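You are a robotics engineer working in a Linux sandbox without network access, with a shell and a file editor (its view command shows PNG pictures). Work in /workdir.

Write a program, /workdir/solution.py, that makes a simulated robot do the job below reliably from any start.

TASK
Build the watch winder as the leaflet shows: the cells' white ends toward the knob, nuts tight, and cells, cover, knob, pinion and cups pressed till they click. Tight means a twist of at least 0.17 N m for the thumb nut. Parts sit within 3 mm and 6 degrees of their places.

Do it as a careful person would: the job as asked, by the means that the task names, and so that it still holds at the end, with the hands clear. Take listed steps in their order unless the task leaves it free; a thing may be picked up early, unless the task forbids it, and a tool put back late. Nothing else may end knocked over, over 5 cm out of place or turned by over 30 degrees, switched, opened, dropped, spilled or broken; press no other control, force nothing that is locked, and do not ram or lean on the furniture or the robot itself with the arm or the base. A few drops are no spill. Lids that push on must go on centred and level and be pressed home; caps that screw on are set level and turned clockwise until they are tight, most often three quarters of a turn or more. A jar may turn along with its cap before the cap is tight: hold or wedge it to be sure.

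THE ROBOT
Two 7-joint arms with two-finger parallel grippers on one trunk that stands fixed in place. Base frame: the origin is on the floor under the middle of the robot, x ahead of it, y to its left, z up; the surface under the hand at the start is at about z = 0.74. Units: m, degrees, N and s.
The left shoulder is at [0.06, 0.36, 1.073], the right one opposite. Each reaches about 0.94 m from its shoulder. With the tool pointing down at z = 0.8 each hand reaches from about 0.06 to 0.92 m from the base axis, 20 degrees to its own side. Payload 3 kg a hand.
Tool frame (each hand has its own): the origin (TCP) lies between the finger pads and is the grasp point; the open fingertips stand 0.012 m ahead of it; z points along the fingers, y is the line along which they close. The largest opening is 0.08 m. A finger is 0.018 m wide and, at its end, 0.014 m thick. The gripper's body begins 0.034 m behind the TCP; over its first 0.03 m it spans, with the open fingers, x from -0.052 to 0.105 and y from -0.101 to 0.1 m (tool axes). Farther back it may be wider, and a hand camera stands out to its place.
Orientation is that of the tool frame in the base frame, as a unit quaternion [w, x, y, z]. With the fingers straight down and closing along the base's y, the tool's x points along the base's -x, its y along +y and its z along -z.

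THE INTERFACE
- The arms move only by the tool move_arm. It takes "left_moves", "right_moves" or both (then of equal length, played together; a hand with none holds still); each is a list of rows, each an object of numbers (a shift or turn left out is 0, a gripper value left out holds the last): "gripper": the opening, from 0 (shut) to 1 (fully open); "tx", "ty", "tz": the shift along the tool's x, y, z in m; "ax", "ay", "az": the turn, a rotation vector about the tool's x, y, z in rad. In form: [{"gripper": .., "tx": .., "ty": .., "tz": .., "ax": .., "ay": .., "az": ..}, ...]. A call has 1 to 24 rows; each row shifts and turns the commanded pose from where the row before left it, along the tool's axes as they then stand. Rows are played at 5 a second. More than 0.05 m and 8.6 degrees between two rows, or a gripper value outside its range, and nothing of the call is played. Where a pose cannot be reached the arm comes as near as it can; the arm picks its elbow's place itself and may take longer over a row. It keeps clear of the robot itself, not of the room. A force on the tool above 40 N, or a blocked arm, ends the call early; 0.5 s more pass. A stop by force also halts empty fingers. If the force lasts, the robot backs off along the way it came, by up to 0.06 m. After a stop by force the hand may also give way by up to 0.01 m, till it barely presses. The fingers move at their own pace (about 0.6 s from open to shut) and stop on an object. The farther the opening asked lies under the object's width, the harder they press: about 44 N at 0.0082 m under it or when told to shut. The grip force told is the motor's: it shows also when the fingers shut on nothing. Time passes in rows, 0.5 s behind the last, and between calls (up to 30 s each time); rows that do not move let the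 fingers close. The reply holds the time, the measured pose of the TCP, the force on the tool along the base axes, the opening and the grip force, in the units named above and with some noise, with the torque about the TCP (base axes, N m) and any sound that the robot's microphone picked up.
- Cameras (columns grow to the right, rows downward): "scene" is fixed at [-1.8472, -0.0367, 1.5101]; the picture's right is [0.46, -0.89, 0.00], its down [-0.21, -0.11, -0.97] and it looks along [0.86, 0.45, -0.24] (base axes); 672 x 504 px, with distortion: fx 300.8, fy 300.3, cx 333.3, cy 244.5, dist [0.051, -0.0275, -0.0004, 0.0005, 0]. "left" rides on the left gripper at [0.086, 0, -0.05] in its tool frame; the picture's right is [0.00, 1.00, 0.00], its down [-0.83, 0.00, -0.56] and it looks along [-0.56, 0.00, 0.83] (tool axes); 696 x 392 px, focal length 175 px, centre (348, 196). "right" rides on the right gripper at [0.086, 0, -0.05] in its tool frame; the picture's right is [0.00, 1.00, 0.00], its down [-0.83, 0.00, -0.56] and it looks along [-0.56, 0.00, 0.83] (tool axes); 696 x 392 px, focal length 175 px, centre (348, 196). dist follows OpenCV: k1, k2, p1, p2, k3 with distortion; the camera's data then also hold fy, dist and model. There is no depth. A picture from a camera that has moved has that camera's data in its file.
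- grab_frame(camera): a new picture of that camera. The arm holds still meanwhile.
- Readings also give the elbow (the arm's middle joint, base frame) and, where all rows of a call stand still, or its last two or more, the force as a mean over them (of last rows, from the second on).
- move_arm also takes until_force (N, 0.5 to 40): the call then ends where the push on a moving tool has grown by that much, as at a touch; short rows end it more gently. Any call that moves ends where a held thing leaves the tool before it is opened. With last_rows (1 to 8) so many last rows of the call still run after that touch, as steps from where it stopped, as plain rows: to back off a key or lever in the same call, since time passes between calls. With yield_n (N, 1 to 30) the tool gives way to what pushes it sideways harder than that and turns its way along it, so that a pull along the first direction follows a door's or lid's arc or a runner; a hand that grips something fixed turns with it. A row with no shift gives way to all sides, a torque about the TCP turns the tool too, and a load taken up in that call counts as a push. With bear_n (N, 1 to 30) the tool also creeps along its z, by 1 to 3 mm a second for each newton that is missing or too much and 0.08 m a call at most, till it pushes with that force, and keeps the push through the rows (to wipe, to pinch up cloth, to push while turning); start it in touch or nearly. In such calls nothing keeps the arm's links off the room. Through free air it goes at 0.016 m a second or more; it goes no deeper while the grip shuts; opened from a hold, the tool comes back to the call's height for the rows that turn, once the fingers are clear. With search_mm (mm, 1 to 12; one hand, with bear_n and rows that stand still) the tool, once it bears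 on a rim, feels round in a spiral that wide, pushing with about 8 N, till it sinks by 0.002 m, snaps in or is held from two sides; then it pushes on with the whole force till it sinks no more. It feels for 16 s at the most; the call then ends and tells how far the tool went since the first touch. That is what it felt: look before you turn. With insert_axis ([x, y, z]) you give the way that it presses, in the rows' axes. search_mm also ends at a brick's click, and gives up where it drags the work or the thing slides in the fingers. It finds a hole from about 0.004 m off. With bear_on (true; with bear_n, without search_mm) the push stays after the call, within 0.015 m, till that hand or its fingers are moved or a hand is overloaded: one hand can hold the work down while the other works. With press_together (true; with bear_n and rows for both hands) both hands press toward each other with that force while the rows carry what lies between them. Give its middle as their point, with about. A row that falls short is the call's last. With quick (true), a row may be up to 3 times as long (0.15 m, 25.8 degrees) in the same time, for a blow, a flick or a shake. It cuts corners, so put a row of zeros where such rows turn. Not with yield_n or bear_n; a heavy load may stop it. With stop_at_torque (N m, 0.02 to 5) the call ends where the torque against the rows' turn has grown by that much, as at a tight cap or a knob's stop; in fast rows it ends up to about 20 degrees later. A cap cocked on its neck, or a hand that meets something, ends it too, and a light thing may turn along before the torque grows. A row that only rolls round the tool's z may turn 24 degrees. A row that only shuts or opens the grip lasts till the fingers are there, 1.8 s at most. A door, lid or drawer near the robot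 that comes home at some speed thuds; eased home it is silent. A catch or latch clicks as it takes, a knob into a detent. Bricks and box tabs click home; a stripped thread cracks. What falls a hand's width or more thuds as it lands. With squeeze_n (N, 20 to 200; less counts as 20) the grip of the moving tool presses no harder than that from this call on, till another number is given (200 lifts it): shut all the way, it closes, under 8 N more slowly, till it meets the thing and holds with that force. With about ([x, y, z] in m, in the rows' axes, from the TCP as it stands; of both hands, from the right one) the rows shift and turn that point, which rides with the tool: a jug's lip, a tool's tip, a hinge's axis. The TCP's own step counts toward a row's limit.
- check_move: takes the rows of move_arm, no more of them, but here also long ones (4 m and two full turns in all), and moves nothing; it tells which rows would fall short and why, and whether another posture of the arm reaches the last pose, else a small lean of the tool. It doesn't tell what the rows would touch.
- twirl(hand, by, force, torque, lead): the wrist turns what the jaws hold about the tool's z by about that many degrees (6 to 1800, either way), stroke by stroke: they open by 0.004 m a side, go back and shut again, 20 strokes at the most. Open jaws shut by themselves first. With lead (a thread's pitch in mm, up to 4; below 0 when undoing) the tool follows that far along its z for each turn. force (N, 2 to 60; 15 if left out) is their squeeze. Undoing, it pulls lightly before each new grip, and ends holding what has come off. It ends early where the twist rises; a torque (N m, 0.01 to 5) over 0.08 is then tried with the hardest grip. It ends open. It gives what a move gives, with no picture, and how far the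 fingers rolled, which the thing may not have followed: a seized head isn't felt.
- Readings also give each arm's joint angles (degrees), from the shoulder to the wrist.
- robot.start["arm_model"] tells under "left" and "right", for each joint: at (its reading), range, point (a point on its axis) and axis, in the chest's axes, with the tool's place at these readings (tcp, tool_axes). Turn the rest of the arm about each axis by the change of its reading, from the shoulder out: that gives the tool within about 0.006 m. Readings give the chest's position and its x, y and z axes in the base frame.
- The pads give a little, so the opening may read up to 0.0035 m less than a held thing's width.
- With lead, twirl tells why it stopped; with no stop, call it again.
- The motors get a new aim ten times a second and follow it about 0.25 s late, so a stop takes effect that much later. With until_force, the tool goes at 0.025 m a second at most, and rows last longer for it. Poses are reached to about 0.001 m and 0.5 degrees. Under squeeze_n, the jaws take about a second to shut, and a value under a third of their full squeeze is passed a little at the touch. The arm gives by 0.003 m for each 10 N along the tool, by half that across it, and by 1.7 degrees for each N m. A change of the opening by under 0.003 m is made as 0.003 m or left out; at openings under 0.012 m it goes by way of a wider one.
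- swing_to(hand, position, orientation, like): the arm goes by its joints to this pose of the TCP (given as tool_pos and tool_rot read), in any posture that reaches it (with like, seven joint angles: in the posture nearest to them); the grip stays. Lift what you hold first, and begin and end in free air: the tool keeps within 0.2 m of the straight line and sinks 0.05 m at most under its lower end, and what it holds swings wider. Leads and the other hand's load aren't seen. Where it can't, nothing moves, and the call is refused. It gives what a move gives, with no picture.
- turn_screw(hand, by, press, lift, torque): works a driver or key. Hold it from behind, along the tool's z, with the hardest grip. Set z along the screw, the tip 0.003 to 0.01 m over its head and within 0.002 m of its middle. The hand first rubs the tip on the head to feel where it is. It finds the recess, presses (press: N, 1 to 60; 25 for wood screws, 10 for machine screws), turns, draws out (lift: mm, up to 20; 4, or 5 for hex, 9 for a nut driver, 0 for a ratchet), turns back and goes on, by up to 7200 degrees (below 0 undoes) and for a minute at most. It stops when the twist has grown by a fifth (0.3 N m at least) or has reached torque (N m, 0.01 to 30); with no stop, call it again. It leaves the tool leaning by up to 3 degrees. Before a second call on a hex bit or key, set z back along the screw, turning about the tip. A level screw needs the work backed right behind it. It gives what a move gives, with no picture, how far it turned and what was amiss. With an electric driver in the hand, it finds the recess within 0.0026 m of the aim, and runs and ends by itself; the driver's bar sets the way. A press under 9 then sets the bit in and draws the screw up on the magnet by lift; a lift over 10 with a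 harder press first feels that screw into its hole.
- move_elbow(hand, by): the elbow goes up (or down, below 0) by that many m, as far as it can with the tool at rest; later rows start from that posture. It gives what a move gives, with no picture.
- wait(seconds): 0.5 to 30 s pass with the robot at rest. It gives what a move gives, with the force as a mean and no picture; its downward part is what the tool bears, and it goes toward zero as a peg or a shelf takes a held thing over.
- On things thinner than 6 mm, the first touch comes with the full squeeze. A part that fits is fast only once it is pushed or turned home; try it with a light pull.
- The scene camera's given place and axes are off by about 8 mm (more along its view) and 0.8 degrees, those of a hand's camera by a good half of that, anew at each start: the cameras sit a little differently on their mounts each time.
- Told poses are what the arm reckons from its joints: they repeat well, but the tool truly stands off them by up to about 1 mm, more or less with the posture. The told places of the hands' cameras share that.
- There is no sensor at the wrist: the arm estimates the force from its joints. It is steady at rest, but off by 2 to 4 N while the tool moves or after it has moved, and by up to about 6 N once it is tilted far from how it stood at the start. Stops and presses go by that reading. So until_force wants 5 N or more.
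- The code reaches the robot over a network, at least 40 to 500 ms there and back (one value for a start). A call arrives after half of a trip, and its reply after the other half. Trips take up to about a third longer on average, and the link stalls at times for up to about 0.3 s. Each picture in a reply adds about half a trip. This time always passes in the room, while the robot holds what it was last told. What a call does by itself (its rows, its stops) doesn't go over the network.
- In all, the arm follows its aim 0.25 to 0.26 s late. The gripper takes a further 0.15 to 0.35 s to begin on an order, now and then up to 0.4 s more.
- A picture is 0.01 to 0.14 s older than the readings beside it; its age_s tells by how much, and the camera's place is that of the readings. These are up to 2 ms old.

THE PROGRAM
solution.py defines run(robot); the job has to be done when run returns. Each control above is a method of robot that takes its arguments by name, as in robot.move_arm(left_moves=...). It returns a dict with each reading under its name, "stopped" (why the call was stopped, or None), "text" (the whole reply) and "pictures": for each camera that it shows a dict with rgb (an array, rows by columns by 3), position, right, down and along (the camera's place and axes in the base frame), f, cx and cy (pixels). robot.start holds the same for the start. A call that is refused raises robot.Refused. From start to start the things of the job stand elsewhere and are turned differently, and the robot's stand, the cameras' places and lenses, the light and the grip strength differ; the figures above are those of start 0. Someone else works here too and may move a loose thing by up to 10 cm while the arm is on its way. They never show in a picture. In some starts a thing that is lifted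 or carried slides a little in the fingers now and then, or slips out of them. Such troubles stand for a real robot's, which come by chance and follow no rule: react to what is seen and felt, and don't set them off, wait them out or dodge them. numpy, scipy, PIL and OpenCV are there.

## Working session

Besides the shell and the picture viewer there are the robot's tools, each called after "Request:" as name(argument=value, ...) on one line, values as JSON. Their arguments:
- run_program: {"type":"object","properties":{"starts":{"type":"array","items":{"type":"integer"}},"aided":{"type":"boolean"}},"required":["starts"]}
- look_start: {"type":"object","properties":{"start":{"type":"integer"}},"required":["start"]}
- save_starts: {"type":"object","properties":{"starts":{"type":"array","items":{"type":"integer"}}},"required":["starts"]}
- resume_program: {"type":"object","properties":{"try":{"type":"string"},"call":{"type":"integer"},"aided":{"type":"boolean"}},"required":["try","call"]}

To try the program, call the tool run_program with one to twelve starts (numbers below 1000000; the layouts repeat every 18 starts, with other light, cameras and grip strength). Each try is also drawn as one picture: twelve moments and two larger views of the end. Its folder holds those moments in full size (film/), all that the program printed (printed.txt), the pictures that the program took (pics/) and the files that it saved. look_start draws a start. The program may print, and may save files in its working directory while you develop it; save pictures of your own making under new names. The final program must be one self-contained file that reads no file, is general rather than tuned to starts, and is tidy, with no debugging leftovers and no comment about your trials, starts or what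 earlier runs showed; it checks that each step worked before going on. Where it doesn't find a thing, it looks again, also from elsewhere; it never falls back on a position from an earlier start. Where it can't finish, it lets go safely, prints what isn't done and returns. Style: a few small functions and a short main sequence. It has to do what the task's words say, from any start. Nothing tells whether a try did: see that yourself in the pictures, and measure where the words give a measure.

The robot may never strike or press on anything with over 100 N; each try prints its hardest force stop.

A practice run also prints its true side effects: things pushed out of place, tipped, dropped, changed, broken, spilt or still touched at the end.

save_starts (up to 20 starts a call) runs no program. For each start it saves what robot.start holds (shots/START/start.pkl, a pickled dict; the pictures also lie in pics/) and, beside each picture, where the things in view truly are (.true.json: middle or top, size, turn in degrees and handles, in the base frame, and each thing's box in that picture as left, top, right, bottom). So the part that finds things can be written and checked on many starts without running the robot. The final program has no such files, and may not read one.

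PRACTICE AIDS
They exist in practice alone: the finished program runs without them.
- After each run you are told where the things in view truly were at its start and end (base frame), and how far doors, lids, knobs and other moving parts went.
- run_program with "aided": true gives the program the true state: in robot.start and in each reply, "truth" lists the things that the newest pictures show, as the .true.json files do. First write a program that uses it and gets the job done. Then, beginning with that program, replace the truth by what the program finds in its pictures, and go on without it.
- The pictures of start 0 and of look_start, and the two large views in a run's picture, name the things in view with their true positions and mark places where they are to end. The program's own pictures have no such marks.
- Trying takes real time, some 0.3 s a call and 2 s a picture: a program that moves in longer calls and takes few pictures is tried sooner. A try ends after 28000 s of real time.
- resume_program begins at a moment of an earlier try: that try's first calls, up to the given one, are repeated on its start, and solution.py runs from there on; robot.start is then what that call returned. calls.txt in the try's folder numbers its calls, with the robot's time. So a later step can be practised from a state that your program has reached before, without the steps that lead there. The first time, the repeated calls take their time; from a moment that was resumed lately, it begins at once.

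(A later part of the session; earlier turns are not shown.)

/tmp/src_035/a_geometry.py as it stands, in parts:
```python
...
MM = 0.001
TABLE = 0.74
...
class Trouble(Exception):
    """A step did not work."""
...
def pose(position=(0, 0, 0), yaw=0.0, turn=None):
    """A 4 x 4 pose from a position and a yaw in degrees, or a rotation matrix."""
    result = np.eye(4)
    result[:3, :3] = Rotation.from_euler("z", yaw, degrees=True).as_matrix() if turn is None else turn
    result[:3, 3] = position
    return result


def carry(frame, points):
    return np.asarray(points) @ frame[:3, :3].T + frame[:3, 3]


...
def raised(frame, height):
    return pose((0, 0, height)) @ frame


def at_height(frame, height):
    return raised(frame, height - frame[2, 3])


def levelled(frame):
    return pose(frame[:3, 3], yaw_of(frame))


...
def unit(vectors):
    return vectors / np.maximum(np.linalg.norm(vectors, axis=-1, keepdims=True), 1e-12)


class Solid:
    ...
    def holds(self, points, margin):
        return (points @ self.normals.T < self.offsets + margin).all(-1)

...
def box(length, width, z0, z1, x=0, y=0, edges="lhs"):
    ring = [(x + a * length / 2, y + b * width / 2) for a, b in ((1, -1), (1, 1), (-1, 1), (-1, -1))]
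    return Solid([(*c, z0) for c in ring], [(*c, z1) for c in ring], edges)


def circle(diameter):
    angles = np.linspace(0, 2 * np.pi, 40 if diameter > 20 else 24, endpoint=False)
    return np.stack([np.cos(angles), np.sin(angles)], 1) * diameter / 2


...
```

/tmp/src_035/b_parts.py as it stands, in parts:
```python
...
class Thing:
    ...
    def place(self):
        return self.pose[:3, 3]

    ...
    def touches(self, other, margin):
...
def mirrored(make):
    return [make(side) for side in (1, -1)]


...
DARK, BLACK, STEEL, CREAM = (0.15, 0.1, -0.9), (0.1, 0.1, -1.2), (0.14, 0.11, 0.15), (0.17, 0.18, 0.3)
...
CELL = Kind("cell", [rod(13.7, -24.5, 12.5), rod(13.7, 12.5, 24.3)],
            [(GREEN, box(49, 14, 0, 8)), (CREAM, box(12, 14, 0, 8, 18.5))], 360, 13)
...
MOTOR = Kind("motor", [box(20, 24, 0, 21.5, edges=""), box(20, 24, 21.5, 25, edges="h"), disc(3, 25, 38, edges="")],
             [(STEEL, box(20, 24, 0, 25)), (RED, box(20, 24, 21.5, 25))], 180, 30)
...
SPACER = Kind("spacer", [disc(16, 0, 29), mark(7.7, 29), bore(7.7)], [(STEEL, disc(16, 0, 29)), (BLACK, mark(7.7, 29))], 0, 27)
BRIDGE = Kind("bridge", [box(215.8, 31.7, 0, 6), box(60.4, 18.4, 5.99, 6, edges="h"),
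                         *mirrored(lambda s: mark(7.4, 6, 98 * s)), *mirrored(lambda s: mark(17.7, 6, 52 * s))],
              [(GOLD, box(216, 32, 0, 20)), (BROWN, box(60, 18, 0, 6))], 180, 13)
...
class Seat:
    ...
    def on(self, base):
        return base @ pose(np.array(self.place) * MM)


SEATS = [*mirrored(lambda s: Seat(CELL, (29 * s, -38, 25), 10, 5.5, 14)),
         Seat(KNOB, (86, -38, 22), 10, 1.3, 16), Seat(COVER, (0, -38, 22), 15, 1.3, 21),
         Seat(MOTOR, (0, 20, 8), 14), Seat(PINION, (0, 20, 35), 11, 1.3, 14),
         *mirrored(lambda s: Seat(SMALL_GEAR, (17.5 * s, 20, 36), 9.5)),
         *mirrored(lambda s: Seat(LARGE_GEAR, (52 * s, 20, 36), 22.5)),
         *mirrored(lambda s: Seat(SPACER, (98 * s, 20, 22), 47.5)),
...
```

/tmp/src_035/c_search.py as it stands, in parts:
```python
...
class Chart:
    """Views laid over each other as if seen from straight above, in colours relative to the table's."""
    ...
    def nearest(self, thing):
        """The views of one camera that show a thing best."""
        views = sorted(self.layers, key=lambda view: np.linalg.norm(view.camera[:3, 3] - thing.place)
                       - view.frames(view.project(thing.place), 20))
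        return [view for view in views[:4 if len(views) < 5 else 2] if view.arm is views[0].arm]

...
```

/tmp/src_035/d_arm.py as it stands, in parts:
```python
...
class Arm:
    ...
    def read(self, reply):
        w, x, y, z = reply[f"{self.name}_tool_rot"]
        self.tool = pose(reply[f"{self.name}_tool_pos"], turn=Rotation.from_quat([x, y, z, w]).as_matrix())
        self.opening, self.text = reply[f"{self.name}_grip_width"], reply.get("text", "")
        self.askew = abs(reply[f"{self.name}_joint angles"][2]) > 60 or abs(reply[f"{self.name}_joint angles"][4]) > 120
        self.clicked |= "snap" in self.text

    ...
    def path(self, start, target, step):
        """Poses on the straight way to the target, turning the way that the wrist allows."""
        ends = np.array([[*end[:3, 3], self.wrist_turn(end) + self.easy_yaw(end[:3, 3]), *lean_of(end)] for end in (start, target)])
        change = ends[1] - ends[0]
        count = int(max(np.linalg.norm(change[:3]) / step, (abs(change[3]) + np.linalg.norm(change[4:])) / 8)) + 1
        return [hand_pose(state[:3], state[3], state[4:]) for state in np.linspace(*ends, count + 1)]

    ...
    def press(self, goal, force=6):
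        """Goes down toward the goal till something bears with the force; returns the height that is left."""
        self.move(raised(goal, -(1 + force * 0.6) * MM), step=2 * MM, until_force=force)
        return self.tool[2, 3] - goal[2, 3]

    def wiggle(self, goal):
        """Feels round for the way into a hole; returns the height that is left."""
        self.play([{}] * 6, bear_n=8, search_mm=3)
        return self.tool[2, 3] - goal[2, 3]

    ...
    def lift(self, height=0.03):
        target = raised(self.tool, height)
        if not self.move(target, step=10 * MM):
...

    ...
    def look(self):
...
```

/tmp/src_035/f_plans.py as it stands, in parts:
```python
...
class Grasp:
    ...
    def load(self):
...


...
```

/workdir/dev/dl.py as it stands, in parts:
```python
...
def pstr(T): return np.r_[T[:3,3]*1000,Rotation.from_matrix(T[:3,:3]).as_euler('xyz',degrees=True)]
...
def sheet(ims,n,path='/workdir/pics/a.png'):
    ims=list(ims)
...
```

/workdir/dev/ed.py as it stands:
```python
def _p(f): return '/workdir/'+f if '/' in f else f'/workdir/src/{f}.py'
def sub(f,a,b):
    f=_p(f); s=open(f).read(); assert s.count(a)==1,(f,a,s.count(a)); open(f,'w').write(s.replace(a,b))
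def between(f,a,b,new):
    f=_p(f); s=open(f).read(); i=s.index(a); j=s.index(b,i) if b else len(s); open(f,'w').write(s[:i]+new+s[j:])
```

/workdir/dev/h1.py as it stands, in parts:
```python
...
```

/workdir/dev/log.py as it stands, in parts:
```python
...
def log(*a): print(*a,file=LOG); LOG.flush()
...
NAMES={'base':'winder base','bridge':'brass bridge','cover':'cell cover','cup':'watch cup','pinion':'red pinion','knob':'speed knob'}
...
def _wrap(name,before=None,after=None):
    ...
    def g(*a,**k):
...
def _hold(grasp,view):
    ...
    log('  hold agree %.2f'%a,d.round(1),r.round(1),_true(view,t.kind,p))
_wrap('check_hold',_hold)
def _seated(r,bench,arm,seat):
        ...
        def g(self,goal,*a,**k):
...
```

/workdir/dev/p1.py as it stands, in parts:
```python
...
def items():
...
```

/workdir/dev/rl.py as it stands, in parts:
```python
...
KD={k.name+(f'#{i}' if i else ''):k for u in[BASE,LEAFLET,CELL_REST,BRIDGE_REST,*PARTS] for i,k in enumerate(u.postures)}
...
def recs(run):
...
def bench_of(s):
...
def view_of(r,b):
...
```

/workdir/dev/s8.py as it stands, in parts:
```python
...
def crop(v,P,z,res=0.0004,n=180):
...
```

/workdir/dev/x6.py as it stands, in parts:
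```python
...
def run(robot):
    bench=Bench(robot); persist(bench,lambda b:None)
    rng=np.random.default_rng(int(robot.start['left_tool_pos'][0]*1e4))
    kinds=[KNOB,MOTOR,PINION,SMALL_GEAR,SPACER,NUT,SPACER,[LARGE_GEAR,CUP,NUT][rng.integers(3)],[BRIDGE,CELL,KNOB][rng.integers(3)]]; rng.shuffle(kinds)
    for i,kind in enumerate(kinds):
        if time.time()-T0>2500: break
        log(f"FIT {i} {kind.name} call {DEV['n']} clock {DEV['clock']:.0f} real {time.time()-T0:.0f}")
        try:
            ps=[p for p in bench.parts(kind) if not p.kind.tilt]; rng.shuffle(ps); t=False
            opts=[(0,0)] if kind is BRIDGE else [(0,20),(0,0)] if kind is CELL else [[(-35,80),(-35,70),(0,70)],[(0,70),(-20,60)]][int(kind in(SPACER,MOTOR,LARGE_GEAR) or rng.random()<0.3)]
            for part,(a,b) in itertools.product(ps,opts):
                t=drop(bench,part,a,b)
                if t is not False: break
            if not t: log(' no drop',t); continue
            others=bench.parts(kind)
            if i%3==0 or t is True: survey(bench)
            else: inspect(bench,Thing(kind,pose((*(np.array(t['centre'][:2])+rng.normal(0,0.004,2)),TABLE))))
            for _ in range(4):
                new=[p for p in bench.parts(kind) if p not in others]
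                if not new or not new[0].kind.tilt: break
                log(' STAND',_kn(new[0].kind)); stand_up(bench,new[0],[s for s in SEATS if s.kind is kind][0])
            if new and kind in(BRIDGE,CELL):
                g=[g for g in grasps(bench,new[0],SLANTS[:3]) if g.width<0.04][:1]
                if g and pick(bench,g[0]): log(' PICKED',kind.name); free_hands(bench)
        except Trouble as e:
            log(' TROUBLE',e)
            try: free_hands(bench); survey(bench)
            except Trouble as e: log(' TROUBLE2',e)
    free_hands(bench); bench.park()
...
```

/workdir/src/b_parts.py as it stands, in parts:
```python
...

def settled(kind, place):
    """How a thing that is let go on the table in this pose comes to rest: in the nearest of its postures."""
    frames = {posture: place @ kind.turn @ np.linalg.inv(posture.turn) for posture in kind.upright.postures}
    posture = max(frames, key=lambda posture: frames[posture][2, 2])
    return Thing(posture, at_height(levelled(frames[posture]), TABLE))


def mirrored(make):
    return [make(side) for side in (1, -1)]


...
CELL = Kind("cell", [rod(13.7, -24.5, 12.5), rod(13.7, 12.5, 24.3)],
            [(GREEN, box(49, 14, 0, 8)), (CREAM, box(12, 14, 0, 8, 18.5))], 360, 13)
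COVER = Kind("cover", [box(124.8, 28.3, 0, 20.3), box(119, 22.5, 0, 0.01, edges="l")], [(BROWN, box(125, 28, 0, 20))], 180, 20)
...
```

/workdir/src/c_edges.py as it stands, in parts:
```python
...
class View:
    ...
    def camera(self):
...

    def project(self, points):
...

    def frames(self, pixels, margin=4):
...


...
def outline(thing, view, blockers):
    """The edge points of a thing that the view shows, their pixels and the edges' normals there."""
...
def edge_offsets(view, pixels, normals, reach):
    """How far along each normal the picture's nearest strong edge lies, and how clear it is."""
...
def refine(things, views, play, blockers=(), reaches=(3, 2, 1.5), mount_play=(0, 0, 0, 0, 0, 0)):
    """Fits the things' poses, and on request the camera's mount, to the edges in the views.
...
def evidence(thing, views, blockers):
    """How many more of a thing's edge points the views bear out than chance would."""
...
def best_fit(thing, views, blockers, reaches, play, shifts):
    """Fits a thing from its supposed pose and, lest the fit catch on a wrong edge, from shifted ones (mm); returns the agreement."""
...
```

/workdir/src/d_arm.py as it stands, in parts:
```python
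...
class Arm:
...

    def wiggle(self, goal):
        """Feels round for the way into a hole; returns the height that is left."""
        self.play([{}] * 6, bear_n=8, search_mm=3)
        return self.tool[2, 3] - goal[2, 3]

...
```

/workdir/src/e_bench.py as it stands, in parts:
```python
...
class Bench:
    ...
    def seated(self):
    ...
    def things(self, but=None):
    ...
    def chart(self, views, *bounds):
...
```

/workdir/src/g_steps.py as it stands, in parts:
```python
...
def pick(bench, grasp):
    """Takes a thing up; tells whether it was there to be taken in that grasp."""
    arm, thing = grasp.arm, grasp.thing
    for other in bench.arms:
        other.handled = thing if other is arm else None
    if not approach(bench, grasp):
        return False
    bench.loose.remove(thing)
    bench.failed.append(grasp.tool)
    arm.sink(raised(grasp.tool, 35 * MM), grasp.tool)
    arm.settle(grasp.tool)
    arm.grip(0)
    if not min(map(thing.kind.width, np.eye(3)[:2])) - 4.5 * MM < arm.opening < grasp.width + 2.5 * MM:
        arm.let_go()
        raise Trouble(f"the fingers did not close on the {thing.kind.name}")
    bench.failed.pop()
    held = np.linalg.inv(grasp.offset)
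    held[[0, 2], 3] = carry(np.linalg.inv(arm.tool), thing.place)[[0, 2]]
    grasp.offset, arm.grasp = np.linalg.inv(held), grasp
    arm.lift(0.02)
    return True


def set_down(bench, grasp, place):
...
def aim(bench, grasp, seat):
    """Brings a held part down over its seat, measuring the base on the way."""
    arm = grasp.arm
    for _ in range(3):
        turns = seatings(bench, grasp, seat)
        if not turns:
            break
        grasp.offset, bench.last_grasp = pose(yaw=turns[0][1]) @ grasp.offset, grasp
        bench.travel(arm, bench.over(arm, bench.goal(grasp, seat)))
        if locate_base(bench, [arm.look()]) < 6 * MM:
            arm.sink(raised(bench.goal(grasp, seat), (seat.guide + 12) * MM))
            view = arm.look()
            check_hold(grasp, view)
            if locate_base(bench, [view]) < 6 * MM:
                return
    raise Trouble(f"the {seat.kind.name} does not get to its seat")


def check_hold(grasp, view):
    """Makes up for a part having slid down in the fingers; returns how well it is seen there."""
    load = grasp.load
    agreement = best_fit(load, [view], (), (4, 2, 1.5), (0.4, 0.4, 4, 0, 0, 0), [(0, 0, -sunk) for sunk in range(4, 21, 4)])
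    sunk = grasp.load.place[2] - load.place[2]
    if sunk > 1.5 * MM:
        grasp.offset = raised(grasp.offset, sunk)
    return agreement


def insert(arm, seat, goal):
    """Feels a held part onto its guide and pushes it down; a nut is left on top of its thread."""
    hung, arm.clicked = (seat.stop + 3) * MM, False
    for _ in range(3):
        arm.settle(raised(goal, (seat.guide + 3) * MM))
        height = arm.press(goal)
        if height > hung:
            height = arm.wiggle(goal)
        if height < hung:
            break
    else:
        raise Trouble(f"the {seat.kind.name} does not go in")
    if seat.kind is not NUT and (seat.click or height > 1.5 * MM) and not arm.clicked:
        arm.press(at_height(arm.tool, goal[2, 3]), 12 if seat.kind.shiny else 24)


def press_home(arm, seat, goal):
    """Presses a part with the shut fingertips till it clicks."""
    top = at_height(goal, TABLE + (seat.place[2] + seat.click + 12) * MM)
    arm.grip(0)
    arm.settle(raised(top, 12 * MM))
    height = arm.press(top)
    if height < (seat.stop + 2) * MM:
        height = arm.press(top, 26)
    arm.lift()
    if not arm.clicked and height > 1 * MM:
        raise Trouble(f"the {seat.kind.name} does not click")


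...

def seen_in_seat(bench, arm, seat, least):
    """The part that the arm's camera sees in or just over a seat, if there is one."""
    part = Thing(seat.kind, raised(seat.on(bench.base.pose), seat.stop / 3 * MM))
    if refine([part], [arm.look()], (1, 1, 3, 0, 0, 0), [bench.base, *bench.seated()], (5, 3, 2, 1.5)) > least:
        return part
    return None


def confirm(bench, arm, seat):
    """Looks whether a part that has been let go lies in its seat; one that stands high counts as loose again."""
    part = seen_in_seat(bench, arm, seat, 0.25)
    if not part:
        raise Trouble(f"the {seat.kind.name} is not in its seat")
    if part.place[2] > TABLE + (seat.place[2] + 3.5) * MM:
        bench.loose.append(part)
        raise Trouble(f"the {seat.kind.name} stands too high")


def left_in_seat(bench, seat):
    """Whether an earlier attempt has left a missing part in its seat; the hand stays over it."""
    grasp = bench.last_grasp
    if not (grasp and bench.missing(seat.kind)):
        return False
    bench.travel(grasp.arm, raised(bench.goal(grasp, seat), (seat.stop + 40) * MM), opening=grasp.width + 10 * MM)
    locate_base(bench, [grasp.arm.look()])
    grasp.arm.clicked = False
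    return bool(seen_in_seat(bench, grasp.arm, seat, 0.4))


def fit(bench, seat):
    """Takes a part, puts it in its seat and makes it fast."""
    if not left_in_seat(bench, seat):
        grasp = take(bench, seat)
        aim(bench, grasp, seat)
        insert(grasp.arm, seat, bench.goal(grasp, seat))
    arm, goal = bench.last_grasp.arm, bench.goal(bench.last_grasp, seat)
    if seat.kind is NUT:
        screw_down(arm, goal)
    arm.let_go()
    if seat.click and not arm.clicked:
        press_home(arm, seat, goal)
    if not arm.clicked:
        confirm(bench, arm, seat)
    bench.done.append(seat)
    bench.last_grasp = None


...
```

```bash
cd /workdir/dev && export OMP_NUM_THREADS=1 OPENBLAS_NUM_THREADS=1; cat > e.py <<'E'
from ed import *
sub('g_steps','''    load = grasp.load
    agreement = best_fit(load, [view], (), (4, 2, 1.5), (0.4, 0.4, 4, 0, 0, 0), [(0, 0, -sunk) for sunk in range(4, 21, 4)])
''','''    load = grasp.load
    slides = [(0, 0, -sunk) for sunk in np.arange(4, (load.kind.height - grasp.offset[2, 3]) / MM + 11, 4)]
    agreement = best_fit(load, [view], (), (4, 2, 1.5), (0.4, 0.4, 4, 0, 0, 0), slides)
''')
sub('g_steps','''            check_hold(grasp, view)
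''','''            if check_hold(grasp, view) < 0.15:
                raise Trouble(f"the {seat.kind.name} sits askew in the fingers")
''')
sub('g_steps','''    arm.lift(0.02)
    return True
''','''    arm.lift(0.02)
    check_hold(grasp, arm.look())
    return True
''')
sub('g_steps','''        grasp.offset, bench.last_grasp = pose(yaw=turns[0][1]) @ grasp.offset, grasp
''','''        grasp.offset, bench.last_grasp, arm.clicked = pose(yaw=turns[0][1]) @ grasp.offset, grasp, False
''')
sub('g_steps','''    hung, arm.clicked = (seat.stop + 3) * MM, False
    for _ in range(3):
''','''    hung = (seat.stop + 3) * MM
    for search in (3, 4, 5):
''')
sub('g_steps','''            height = arm.wiggle(goal)
''','''            height = arm.wiggle(goal, search)
''')
sub('d_arm','''    def wiggle(self, goal):''','''    def wiggle(self, goal, search=3):''')
sub('d_arm','''search_mm=3)''','''search_mm=search)''')
sub('g_steps','''    height = arm.press(top)
    if height < (seat.stop + 2) * MM:
        height = arm.press(top, 26)
    arm.lift()
    if not arm.clicked and height > 1 * MM:
''','''    if arm.press(top) < (seat.stop + 2) * MM:
        arm.press(top, 26)
    arm.lift()
    if not arm.clicked:
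''')
sub('g_steps','''def seen_in_seat(bench, arm, seat, least):''','''def seen_in_seat(bench, arm, seat):''')
sub('g_steps','''(5, 3, 2, 1.5)) > least:''','''(5, 3, 2, 1.5)) > 0.35:''')
sub('g_steps','''seen_in_seat(bench, arm, seat, 0.25)''','''seen_in_seat(bench, arm, seat)''')
sub('g_steps','''    grasp.arm.clicked = False
    return bool(seen_in_seat(bench, grasp.arm, seat, 0.4))''','''    return grasp.arm.clicked or bool(seen_in_seat(bench, grasp.arm, seat))''')
sub('g_steps','''    if seat.click and not arm.clicked:
        press_home(arm, seat, goal)
    if not arm.clicked:
        confirm(bench, arm, seat)
''','''    if not seat.click:
        confirm(bench, arm, seat)
    elif not arm.clicked:
        press_home(arm, seat, goal)
''')
sub('dev/log.py','''_wrap('check_hold',_hold)''','''_wrap('check_hold',lambda g,v:(DEV.update(z=g.offset[2,3]),_hold(g,v)),lambda r,g,v:g.offset[2,3]>DEV['z'] and log('  SLID %.1f'%((g.offset[2,3]-DEV['z'])*1000)))''')
E
python3 e.py; sed -i "s/<0.05\]/<0.05]; c.sort(key=lambda t:-t['centre'][2])/" h1.py; python3 h1.py | grep -v cup
cat > h2.py <<'E'
from rl import *
import re,collections
S=collections.defaultdict(list)
for f in sorted(glob.glob('/workdir/runs/03[025]_*/log.txt')):
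    run=f.split('/')[-2]; R=recs(run)
    for m in re.finditer(r'#(\d+) look \w+\n  SEATED',open(f).read()):
        r=R[int(m[1])]; b=bench_of(r['state']); v=view_of(r,b); seat=SEATS[len(b.done)]
        part = Thing(seat.kind, raised(seat.on(b.base.pose), seat.stop / 3 * MM))
        S[seat.kind.name].append((refine([part], [v], (1, 1, 3, 0, 0, 0), [b.base, *b.seated()], (5, 3, 2, 1.5)),part.place[2]*1000-740-seat.place[2]))
for k,v in S.items(): v=np.array(v); print(k,len(v),np.sort(v[:,0])[:4],'z',np.sort(v[:,1])[[0,len(v)//2,-2%len(v),-1]])
E
python3 h2.py
```

```text
1261 agree pct [0.28 0.36 0.41 0.47 0.69]
032_start12 297 small gear 0.44 true 0.5 got 3.4
032_start3 750 large gear 0.31 true 3.0 got 0.0
032_start4 242 cover 0.21 true -7.1 got 0.0
032_start4 244 cover 0.26 true -7.0 got 0.0
035_start104 441 small gear 0.25 true 2.0 got 0.0
035_start107 229 motor 0.14 true -0.5 got 0.0
035_start108 265 cover 0.72 true 7.5 got 7.5
035_start108 267 cover 0.71 true 6.6 got 7.1
035_start111 152 cell 0.54 true 5.7 got 0.0
035_start111 154 cell 0.46 true 5.5 got 0.0
motor 36 [0.72 0.82 0.87 0.89] z [-0.57  1.11  2.33  2.43]
small gear 70 [0.61 0.63 0.63 0.63] z [-0.27  0.93  1.62  1.73]
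large gear 65 [0.64 0.65 0.65 0.65] z [-0.27  0.76  1.4   1.52]
spacer 64 [0.57 0.6  0.6  0.62] z [-0.78  0.24  1.06  1.24]
bridge 29 [0.53 0.6  0.6  0.61] z [-0.1   0.5   1.64  1.9 ]
thumb nut 58 [0.51 0.58 0.66 0.67] z [-0.73 -0.11  0.36  0.52]
gold watch 28 [0.39 0.51 0.53 0.54] z [-1.97  0.4   1.12  1.2 ]
silver watch 27 [0.38 0.41 0.44 0.47] z [-1.95 -0.15  0.96  1.17]
pinion 1 [0.31] z [1.88 1.88 1.88 1.88]
```

```bash
cd /workdir/dev && export OMP_NUM_THREADS=1 OPENBLAS_NUM_THREADS=1; cat > e.py <<'E'
from ed import *
sub('g_steps','''(5, 3, 2, 1.5)) > 0.35:''','''(5, 3, 2, 1.5)) > 0.3:''')
sub('b_parts','(CREAM, box(12, 14, 0, 8, 18.5))','(CREAM, box(12, 14, 0, 14, 18.5))')
between('b_parts','def settled(','def mirrored(','''def in_posture(thing):
    """The same thing, described by that of its postures to which it lies nearest."""
    kind = thing.kind.upright
    rolls = range(0, 360, 2 if kind is CELL else 180 if kind in (BRIDGE, SPACER) else 360)
    twins = Rotation.from_euler("xz", list(itertools.product(rolls, range(0, 360, 2 if kind.round else kind.period))), degrees=True)
    return max((Thing(posture, thing.pose @ thing.kind.turn @ pose(kind.middle - twin @ kind.middle, turn=twin) @ np.linalg.inv(posture.turn))
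                for twin in twins.as_matrix() for posture in kind.postures), key=lambda twin: round(twin.pose[2, 2], 6))


def settled(kind, place):
    """How a thing that is let go on the table in this pose comes to rest."""
    thing = in_posture(Thing(kind, place))
    return Thing(thing.kind, at_height(levelled(thing.pose), TABLE))


''')
open('/workdir/src/c_tumble.py','w').write('''

# ---------------------------------------------------------------- finding a part in any pose

def cues(view, layer, known, blur):
    """Per pixel: the colour, and the edges that known things do not explain, as vectors at twice their angle."""
    slopes = cv2.Sobel(view.image, cv2.CV_32F, 1, 0) + 1j * cv2.Sobel(view.image, cv2.CV_32F, 0, 1)
    edges, free = (slopes ** 2).sum(2), np.uint8(layer[..., 3] > 0)
    for column, row in np.vstack([outline(thing, view, known)[1] for thing in known]).round().astype(int):
        cv2.circle(free, (column, row), 2, 0, -1)
    edges *= free / (abs(edges) + 80 ** 2) * blur
    return cv2.GaussianBlur(np.dstack([layer[..., :3] / (layer[..., 3:] + 1e-30), edges.real, edges.imag]), (0, 0), blur)


def likeness(kind, turns, middles, pictures):
    """How well a kind's colours and outline agree with the pictures of cues, for many poses at once."""
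    edges, inner = kind.edges, (kind.cloud[::len(kind.cloud) // 30 + 1] - kind.middle) * 0.75
    paint = np.tile(kind.patches[0][0], (len(inner), 1))
    for colour, solid in kind.patches:
        paint[solid.holds(inner + kind.middle, 0)] = colour
    paint, total = paint * kind.stress, 0
    for view, picture in pictures.items():
        def read(pixels):
            columns, rows = np.moveaxis(np.int32(np.clip(pixels + 0.5, 0, np.array(picture.shape[1::-1]) - 1)), -1, 0)
            return picture[rows, columns] * view.frames(pixels)[..., None]
        colours = read(view.project(inner @ turns.transpose(0, 2, 1) + middles[:, None]))[..., :3] * kind.stress
        match = 2 * (colours * paint).sum(2) / (colours ** 2 + paint ** 2).sum(2)
        eyes = np.einsum("nji,nj->ni", turns, view.camera[:3, 3] - middles) + kind.middle
        first, second = (eyes @ normals.T > (edges[:, :3] * normals).sum(1) for normals in (edges[:, 6:9], edges[:, 9:12]))
        shown = np.flatnonzero((first ^ second) | (first & (edges[:, 12] > 0)))
        trial, point = np.divmod(shown[::len(shown) // (40 * len(turns)) + 1], len(edges))
        start, end = (view.project(np.einsum("nij,nj->ni", turns[trial], edges[point, :3] + step * edges[point, 3:6] - kind.middle) + middles[trial])
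                      for step in (0, 1e-4))
        along = (unit(end - start) @ (1, -1j)) ** 2
        total += CW * (np.maximum(match, 0) ** 4).mean(1) - np.bincount(trial, (read(start)[:, 3:] @ (1, 1j) * along).real, len(turns)) / 40
    return total


def resting_heights(points, places, known, grid=2 * MM):
    """How high each set of points has to be lifted to lie on the table or on the known things."""
    relief = np.full((800, 800), TABLE, np.float32)
    for corners in sorted((carry(thing.pose, solid.corners) for thing in known for solid in thing.kind.solids), key=lambda c: c[:, 2].max()):
        cv2.fillConvexPoly(relief, cv2.convexHull(np.int32(corners[:, :2] / grid + (0, 400))), corners[:, 2].max())
    columns, rows = np.moveaxis(np.int32((points[..., :2] + places[:, None]) / grid + (0, 400)) % 800, -1, 0)
    return (relief[rows, columns] - points[..., 2]).max(1)


def tumble(chart, kind, known, count=30000):
    """The likeliest of many poses in which a kind could lie within a chart: strewn at random, then improved by small steps."""
    chance, half = np.random.default_rng(0), count // 2
    postures = Rotation.from_matrix(chance.choice([posture.turn[:3, :3] for posture in kind.postures], count))
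    slopes = Rotation.from_rotvec(chance.normal(0, np.repeat((0.1, 0.6), half)[:, None], (count, 3)))
    turns = (Rotation.from_rotvec(chance.uniform(0, (0, 0, 2 * np.pi), (count, 3))) * slopes * postures).as_matrix()
    places = chance.uniform(chart.low, chart.high, (count, 2))
    points = (kind.cloud[::len(kind.cloud) // 100 + 1] - kind.middle) @ turns.transpose(0, 2, 1)
    middles = np.column_stack([places, resting_heights(points, places, known) - chance.exponential(2 * MM, count)])
    for keep, blur, step in ((400, 4, 3 * MM), (100, 2.5, 1.5 * MM), (30, 1.5, 0.7 * MM)):
        pictures = {view: cues(view, layer, known, blur) for view, layer in chart.layers.items()}
        scores = likeness(kind, turns, middles, pictures)
        turns, middles, scores = (values[np.argsort(-scores)[:keep]] for values in (turns, middles, scores))
        for _ in range(60):
            spins = Rotation.from_rotvec(chance.normal(0, step / np.hypot(*np.ptp(kind.corners, 0)[[[1, 0, 0], [2, 2, 1]]]) * 2, (keep, 3)))
            tried = turns @ spins.as_matrix(), middles + chance.normal(0, step, (keep, 3))
            rated = likeness(kind, *tried, pictures)
            better = rated > scores
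            turns[better], middles[better], scores[better] = tried[0][better], tried[1][better], rated[better]
    return [(score / len(pictures), Thing(kind, pose(middle - turn @ kind.middle, turn=turn))) for turn, middle, score in zip(turns, middles, scores)]
CW = 0.5
''')
E
python3 e.py; cat > u1.py <<'E'
from p1 import *
import dl
from multiprocessing import Pool
I=pickle.load(open('/tmp/perch.pkl','rb'))
def add(run,ns,kind,p):
    R=recs(run); rs=[R[n] for n in ns]; c=[t for r in rs for t in r['truth'] if t['name']==NAMES.get(kind,kind)]
    I.append(dict(key=run[9:],recs=rs,kind=kind,on='base',p=np.array(p),truth=min(c,key=lambda t:np.linalg.norm(np.array(t['centre'])-p))))
add('035_start103',(389,393,397),'large gear',(.695,.092,.8)); add('035_start109',(483,490,494),'bridge',(.653,-.027,.8))
if os.path.exists('/tmp/drops.pkl'): I+=pickle.load(open('/tmp/drops.pkl','rb'))
def f(i):
    it=I[i]; b,V=load(it); kind=KD[it['kind']]; t0=time.time(); t=it['truth']; known=b.things()
    if not t or np.abs(it['p']-t['centre'])[:2].max()>0.07: return ''
    F=tumble(b.chart(V,it['p'][:2]-0.07,it['p'][:2]+0.07),kind,known); t1=time.time()-t0; O=[]
    for s,x in F:
        refine([x],V,(3,3,3,8,8,0 if kind.round else 5),known,(4,3,2,1.5)); y=in_posture(x)
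        tilt=np.degrees(np.arccos(np.clip(x.pose[2,2],-1,1))); dt=abs(tilt-t['tilt']) if kind not in(SPACER,BRIDGE,CELL) else 0 if kind is CELL else min(abs(tilt-t['tilt']),abs(180-tilt-t['tilt']))
        O.append((s,evidence(x,V,known),np.linalg.norm(carry(x.pose,x.kind.middle)-t['centre'])*1000,dt))
    O=np.array(O); ok=(O[:,2]<4)&(O[:,3]<15); far=O[:,2]>10; m=lambda k,c:O[k,c].max() if k.any() else -9
    return f"{i:3} {it['key']:7}{it['kind']:11}{it['on']:9} T{t['tilt']:4}{round(t['foot_top_z'][0]*1000-740):3} {t1:.0f}/{time.time()-t0:.0f}s ok {ok.sum():2} s {m(ok,0):.2f}/{m(~ok,0):.2f} ev {m(ok,1):.0f}/{m(~ok,1):.0f}/{m(far,1):.0f} best {O[O[:,1].argmax(),2:].round()}"+(' BAD' if not ok[O[:,1].argmax()] else '')
if __name__=='__main__':
    for a in sys.argv[2:]: exec(a,vars(dl))
    with Pool(2) as P:
        L=[l for l in P.map(f,eval(sys.argv[1]),1) if l]
    for l in L:
        if 'BAD' in l or len(L)<14: print(l)
    print(len(L),sum('BAD' in l for l in L))
E
time python3 u1.py '[80,81,0,1,2,3,4,5]'
```

```text
 80 103    large gear base      T  54 -7 5/6s ok 30 s 0.78/-9.00 ev 133/-9/-9 best [1. 0.]
 81 109    bridge     base      T   0 43 5/8s ok 10 s 0.70/0.68 ev 56/100/30 best [ 6. 29.] BAD
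  0 0:86   spacer     cellrest  T  90 -3 4/5s ok 28 s 0.55/0.53 ev 97/32/-9 best [1. 0.]
  1 0:121  thumb nut  bridge    T   0 20 4/5s ok 11 s 0.64/0.64 ev 163/93/-9 best [1. 2.]
  2 0:156  motor      bridge    T  90  0 4/5s ok  0 s -9.00/0.57 ev -9/24/24 best [125.  18.] BAD
  3 0:191  spacer     base      T   0 22 4/5s ok 27 s 0.57/0.53 ev 100/38/38 best [1. 0.]
  4 0:223  cell       cellrest  T 168 -1 4/5s ok 30 s 0.74/-9.00 ev 154/-9/-9 best [0. 0.]
  5 0:258  cup        base      T   0  0 4/6s ok 30 s 1.23/-9.00 ev 262/-9/-9 best [0. 1.]
8 2
real	0m26.637s
user	0m44.585s
sys	0m2.426s
```

```bash
cd /workdir/dev && export OMP_NUM_THREADS=1 OPENBLAS_NUM_THREADS=1; time python3 u1.py 'range(82)'; cat > u2.py <<'E'
from u1 import *
ims=[]
for i in eval(sys.argv[1]):
    it=I[i]; b,V=load(it); kind=KD[it['kind']]; t=it['truth']; known=b.things()
    F=[x for s,x in tumble(b.chart(V,it['p'][:2]-0.07,it['p'][:2]+0.07),kind,known)]
    for x in F: refine([x],V,(3,3,3,8,8,0 if kind.round else 5),known,(4,3,2,1.5))
    x=max(F,key=lambda x:evidence(x,V,known))
    for v in (V*3)[:3]:
        P=np.array(t['centre']); im=crop(v,P,max(0.03,kind.size*1.1),200); c=v.project(P); k=200/(2*max(0.03,kind.size*1.1)*175/carry(np.linalg.inv(v.camera),P)[2])
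        for q in (outline(x,v,known)[1]-c)*k+100: cv2.circle(im,(int(q[0]*16),int(q[1]*16)),10,(0,255,0),-1,cv2.LINE_AA,4)
        cv2.putText(im,f'{i} {kind.name}',(2,12),0,0.4,(0,255,255)); ims.append(im)
sheet(ims,6)
E
```

```text
  2 0:156  motor      bridge    T  90  0 4/5s ok  0 s -9.00/0.57 ev -9/24/24 best [125.  18.] BAD
 14 12:117 cover      bridge    T   0 20 4/6s ok  0 s -9.00/0.54 ev -9/129/73 best [  1. 179.] BAD
 53 4:86   motor      cellrest  T  90  0 4/5s ok  2 s 0.65/0.81 ev 43/62/39 best [ 9. 87.] BAD
 81 109    bridge     base      T   0 43 5/8s ok 10 s 0.70/0.68 ev 56/100/30 best [ 6. 29.] BAD
65 4
real	3m2.720s
user	5m28.484s
sys	0m21.199s
```

```bash
cd /workdir/dev && export OMP_NUM_THREADS=1 OPENBLAS_NUM_THREADS=1; python3 u2.py '[2,14,53,81]'
```

```text
(no output)
```

View /workdir/pics/a.png

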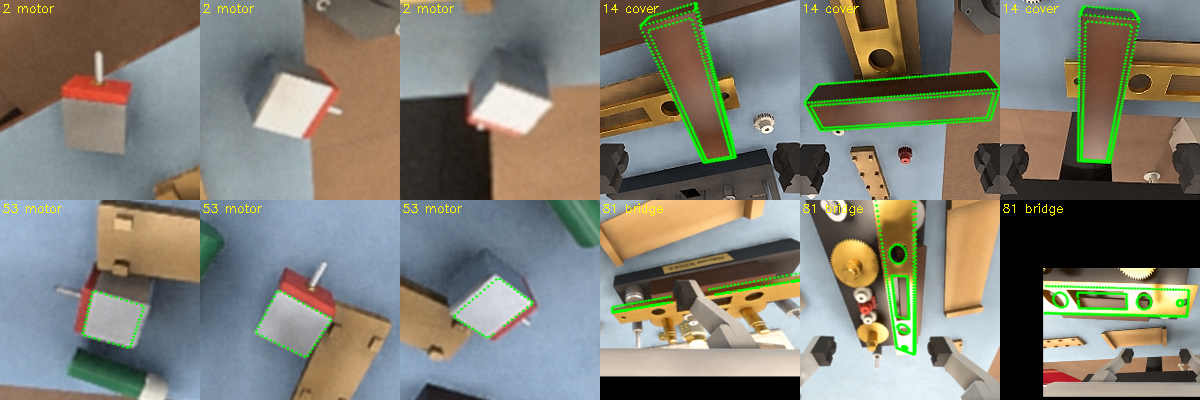

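```bash
cd /workdir/dev && export OMP_NUM_THREADS=1 OPENBLAS_NUM_THREADS=1; cat > q.py <<'E'
from u1 import *
it=I[81]; b,V=load(it); kind=BRIDGE; t=it['truth']; known=b.things(); ch=Chart(V,None,[],it['p'][:2]-0.07,it['p'][:2]+0.07)
x=Thing(kind,pose((*t['centre'][:2],t['foot_top_z'][0]),t['yaw'])); print(refine([x],V,(3,3,3,8,8,5),known,(4,3,2,1.5)),evidence(x,V,known),pstr(x.pose))
for blur in (4,2.5,1.5): print(likeness(kind,x.pose[None,:3,:3],carry(x.pose,kind.middle)[None],{v:cues(v,l,known,blur) for v,l in ch.layers.items()})/3)
for s,y in tumble(ch,kind,known)[:30:3]:
    p=pstr(np.linalg.inv(x.pose)@y.pose); refine([y],V,(3,3,3,8,8,5),known,(8,5,4,3,2,1.5)); print(round(s,2),p.round(),pstr(np.linalg.inv(x.pose)@y.pose).round(),round(evidence(y,V,known)))
E
python3 q.py
```

```text
0.35764477528828226 27.153262208886403 [630.31 -29.42 784.7    0.41   0.23 -96.76]
[0.94]
[0.81]
[0.65]
0.69 [ 1.  0. -1.  7. -0.  0.] [ 0. -0. -0. -0.  0. -0.] 27
0.65 [  2.  -4.  -9. -22.  -1.  -0.] [  0.  -4.  -7. -29.  -0.  -0.] 96
0.64 [-1.  0. -3.  8.  3.  0.] [ 0. -0.  0. -1.  0.  0.] 33
0.6 [   1.   -3.   -6.   26.    4. -179.] [   0.   -2.   -5.   19.    3. -179.] -16
0.63 [  3.  -4.  -9.  22.   1. 180.] [  1.  -4.  -7.  29.   0. 180.] 91
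0.6 [ -2.  -2.  -7. -20.   1.   0.] [ -2.  -2.  -5. -16.   1.  -1.] -49
0.62 [ -1.  -3.  -2. -23.  -3.   0.] [ -0.  -2.  -3. -19.  -2.   0.] -25
0.57 [  1.   1.  -6.  -6.   3. 180.] [   0.   -1.   -3.    5.    2. -180.] 3
0.54 [ -7.  -4. -11. -26.  -1.   0.] [ -5.  -5.  -9. -29.  -2.   0.] -7
0.59 [ -2.  -3.  -9. -21.  -1.  -1.] [ -2.  -4.  -7. -29.  -0.  -0.] 98
```

```bash
cd /workdir/dev && export OMP_NUM_THREADS=1 OPENBLAS_NUM_THREADS=1; cat > q.py <<'E'
from u1 import *
it=I[81]; b,V=load(it); kind=BRIDGE; t=it['truth']; known=b.things()
x=Thing(kind,pose((*t['centre'][:2],t['foot_top_z'][0]),t['yaw'])); refine([x],V,(3,3,3,8,8,5),known,(4,3,2,1.5))
for v in V: print([(t['centre'],t['tilt']) for t in v.truth if 'bridge' in t['name']],evidence(x,[v],known),len(outline(x,v,known)[0]))
ims=[]
for v in V[1:]:
    im=v.image[...,::-1].copy(); P,px,nm=outline(x,v,known); o,c=edge_offsets(v,px,nm,1.5)
    for q,g in zip(px,c*(abs(o)<0.8)): cv2.circle(im,(int(q[0]*16),int(q[1]*16)),12,(0,255,0) if g>0.5 else (255,0,0),-1,cv2.LINE_AA,4)
    ims.append(im)
sheet(ims,2)
E
python3 q.py
```

```text
[([0.63, -0.028, 0.786], 0)] 22.183848586678494 285
[([0.63, -0.028, 0.786], 0)] -36.20576988261194 299
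[([0.63, -0.028, 0.786], 0)] 41.175183504819856 250
```

View /workdir/pics/a.png

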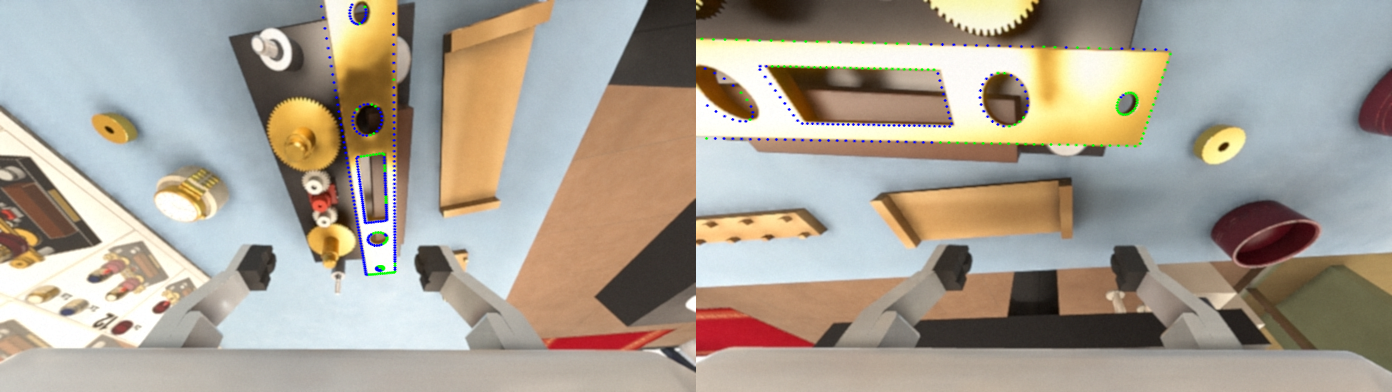

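```bash
cd /workdir/dev && export OMP_NUM_THREADS=1 OPENBLAS_NUM_THREADS=1; cat > e.py <<'E'
from ed import *
sub('c_tumble','''    chance, half = np.random.default_rng(0), count // 2
    postures = Rotation.from_matrix(chance.choice([posture.turn[:3, :3] for posture in kind.postures], count))
''','''    chance, half = np.random.default_rng(0), count // 2
    postures = Rotation.from_matrix(chance.choice([posture.turn[:3, :3] @ kind.turn[:3, :3].T for posture in kind.upright.postures], count))
''')
sub('c_tumble','''Thing(kind, pose(middle - turn @ kind.middle, turn=turn)))''','''in_posture(Thing(kind, pose(middle - turn @ kind.middle, turn=turn))))''')
between('b_parts','def in_posture(','def settled(','''def in_posture(thing):
    """The same thing, described by that of its postures to which it lies nearest."""
    kind = thing.kind.upright
    rolls = range(0, 360, 2 if kind is CELL else 180 if kind in (BRIDGE, SPACER) else 360)
    twins = Rotation.from_euler("xz", list(itertools.product(rolls, range(0, 360, 2 if kind.round else kind.period))), degrees=True).as_matrix()
    frame = thing.pose @ thing.kind.turn
    levelness = frame[2, :3] @ twins @ np.transpose([posture.turn[2, :3] for posture in kind.postures])
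    twin, posture = np.unravel_index(levelness.round(5).argmax(), levelness.shape)
    twin, posture = twins[twin], kind.postures[posture]
    return Thing(posture, frame @ pose(kind.middle - twin @ kind.middle, turn=twin) @ np.linalg.inv(posture.turn))


''')
E
python3 e.py; cat > u3.py <<'E'
from u1 import *
def feats(b,V,kind,p,known):
    ch=Chart(V,None,[],p[:2]-0.07,p[:2]+0.07); O=[]; X=[]; pics={v:cues(v,l,known,1.5) for v,l in ch.layers.items()}
    for s,x in tumble(ch,kind.postures[-1] if kind is MOTOR else kind,known):
        refine([x],V,(3,3,3,8,8,5),known,(4,3,2,1.5)); ev=0; n=0
        for v in V:
            y=Thing(x.kind,x.pose); refine([y],[v],(0.3,0.3,0.3,0,0,0),known,(2.5,1.5)); ev+=evidence(y,[v],known); n+=len(outline(y,v,known)[0])
        a=x.pose[None,:3,:3],carry(x.pose,x.kind.middle)[None]; dl.CW=0; e=likeness(x.kind,*a,pics)[0]/len(V); dl.CW=1; c=likeness(x.kind,*a,pics)[0]/len(V)-e; dl.CW=0.5
        low=carry(x.pose,x.kind.corners)[:,2].min()-TABLE
        ok=(low<0.003 or any(x.touches(o,0.003) for o in known)) and low>-0.003 and not any(x.touches(o,-0.003) for o in known)
        O.append((s,evidence(x,V,known),ev,n,e,c,ok)); X.append(x)
    return np.array(O),X
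def g(i):
    it=I[i]; b,V=load(it); kind=KD[it['kind']]; t=it['truth']; known=b.things()
    if not t or np.abs(it['p']-t['centre'])[:2].max()>0.07: return None
    O,X=feats(b,V,kind,it['p'],known); err=np.array([np.linalg.norm(carry(x.pose,x.kind.middle)-t['centre'])*1000 for x in X])
    tl=np.array([np.degrees(np.arccos(np.clip((x.pose@x.kind.turn)[2,2],-1,1))) for x in X]); dt=abs(tl-t['tilt']) if kind not in(SPACER,BRIDGE,CELL) else 0*tl if kind is CELL else np.minimum(abs(tl-t['tilt']),abs(180-tl-t['tilt']))
    x=X[np.argmax(O[:,2]-1000*(err>10))]; F,_=feats(b,V,kind,it['p'],known+[x])
    return i,kind.name,np.c_[O,err,dt],F
if __name__=='__main__':
    with Pool(2) as P: pickle.dump([r for r in P.map(g,eval(sys.argv[1]),1) if r],open(sys.argv[2],'wb'))
E
time python3 u3.py 'range(82)' /tmp/f.pkl; cat > u4.py <<'E'
import pickle,sys,numpy as np,collections
np.set_printoptions(precision=2,suppress=True,linewidth=200)
D=sum([pickle.load(open(f,'rb')) for f in sys.argv[1].split(',')],[])
for e in sys.argv[2:]:
    r=lambda O:np.where(O[:,6]>0,eval(e,dict(np=np,s=O[:,0],ev=O[:,1],pv=O[:,2],n=O[:,3],e=O[:,4],c=O[:,5])),-99)
    T=collections.defaultdict(list); F=collections.defaultdict(list); bad=[]
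    for i,k,O,A in D:
        j=r(O).argmax(); F[k].append(r(A).max())
        if O[j,7]<6 and O[j,8]<20: T[k].append(r(O)[j])
        else: bad.append((i,k[:5],int(O[j,7]),int(O[j,8])))
    t,f=np.concatenate(list(T.values())),np.concatenate(list(F.values()))
    print(e,'| bad',bad,'| true low',np.sort(t)[:6],'false high',np.sort(f)[-6:],'inv %.4f'%(t[:,None]<f).mean())
E
python3 u4.py /tmp/f.pkl s ev pv 'pv/np.sqrt(n+1)' 'ev/np.sqrt(n+1)' 'e' 'e+c' 'pv/(n+1)+e' 'pv/(n+30)+e+c/2' 'np.maximum(pv,0)*c' 'np.maximum(pv,0)*s'
```

```text
s | bad [(12, 'cover', 5, 64), (14, 'cover', 1, 179), (22, 'thumb', 44, 113), (31, 'cover', 0, 151), (35, 'space', 8, 44), (54, 'cover', 0, 148), (65, 'cover', 14, 0), (70, 'cover', 0, 109), (79, 'small', 7, 139)] | true low [-99.     0.39   0.46   0.48   0.51   0.51] false high [0.52 0.55 0.55 0.59 0.63 0.68] inv 0.0338
ev | bad [(12, 'cover', 5, 64), (22, 'thumb', 41, 117), (31, 'cover', 0, 151), (65, 'cover', 14, 0), (70, 'cover', 0, 109)] | true low [-99.    51.55  73.43  75.56  77.87  79.02] false high [52.31 53.31 57.02 59.85 69.4  98.06] inv 0.0115
pv | bad [(12, 'cover', 5, 64), (22, 'thumb', 41, 117), (31, 'cover', 0, 151), (65, 'cover', 14, 0), (70, 'cover', 0, 109)] | true low [-99.    74.43  79.53  80.9   85.48  97.33] false high [ 52.88  57.41  60.75  85.89 117.54 217.99] inv 0.0256
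pv/np.sqrt(n+1) | bad [(12, 'cover', 5, 64), (22, 'thumb', 41, 117), (31, 'cover', 0, 151), (65, 'cover', 14, 0), (70, 'cover', 0, 109)] | true low [-99.     4.66   4.82   4.88   5.81   5.97] false high [3.47 4.15 4.63 5.09 7.14 7.65] inv 0.0162
ev/np.sqrt(n+1) | bad [(12, 'cover', 5, 64), (22, 'thumb', 41, 117), (31, 'cover', 0, 151), (65, 'cover', 14, 0), (70, 'cover', 0, 109)] | true low [-99.     1.7    4.31   4.54   4.72   5.28] false high [3.08 3.23 4.09 4.11 4.82 5.96] inv 0.0146
e | bad [(0, 'space', 4, 23), (12, 'cover', 5, 64), (19, 'small', 35, 24), (22, 'thumb', 42, 117), (31, 'cover', 0, 151), (65, 'cover', 14, 0), (70, 'cover', 0, 109)] | true low [-99.     0.19   0.23   0.27   0.3    0.3 ] false high [0.25 0.27 0.3  0.32 0.35 0.39] inv 0.0225
e+c | bad [(0, 'space', 4, 23), (12, 'cover', 5, 64), (22, 'thumb', 42, 117), (31, 'cover', 0, 151), (35, 'space', 8, 45), (41, 'thumb', 5, 28), (65, 'cover', 14, 0), (70, 'cover', 0, 109), (79, 'small', 6, 152)] | true low [-99.     0.44   0.46   0.55   0.56   0.61] false high [0.89 0.9  0.9  0.93 0.98 1.03] inv 0.0742
pv/(n+1)+e | bad [(12, 'cover', 5, 64), (22, 'thumb', 43, 117), (31, 'cover', 0, 151), (65, 'cover', 14, 0), (70, 'cover', 0, 109)] | true low [-99.     0.4    0.52   0.58   0.64   0.68] false high [0.42 0.56 0.59 0.61 0.64 0.78] inv 0.0144
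pv/(n+30)+e+c/2 | bad [(12, 'cover', 5, 64), (22, 'thumb', 42, 117), (31, 'cover', 0, 151), (65, 'cover', 14, 0), (70, 'cover', 0, 109)] | true low [-99.     0.62   0.67   0.77   0.8    0.87] false high [0.61 0.66 0.67 0.8  0.85 1.05] inv 0.0159
np.maximum(pv,0)*c | bad [(12, 'cover', 5, 64), (22, 'thumb', 42, 117), (31, 'cover', 0, 151), (65, 'cover', 14, 0), (70, 'cover', 0, 109)] | true low [-99.     5.16  10.59  15.24  20.42  22.8 ] false high [25.48 25.53 37.51 43.93 73.22 73.45] inv 0.0336
np.maximum(pv,0)*s | bad [(12, 'cover', 5, 64), (22, 'thumb', 42, 117), (31, 'cover', 0, 151), (65, 'cover', 14, 0), (70, 'cover', 0, 109)] | true low [-99.    25.57  35.6   44.91  53.45  59.98] false high [ 22.23  27.19  28.09  29.2   77.53 102.23] inv 0.0192
real	7m7.394s
user	13m4.858s
sys	0m38.831s
```

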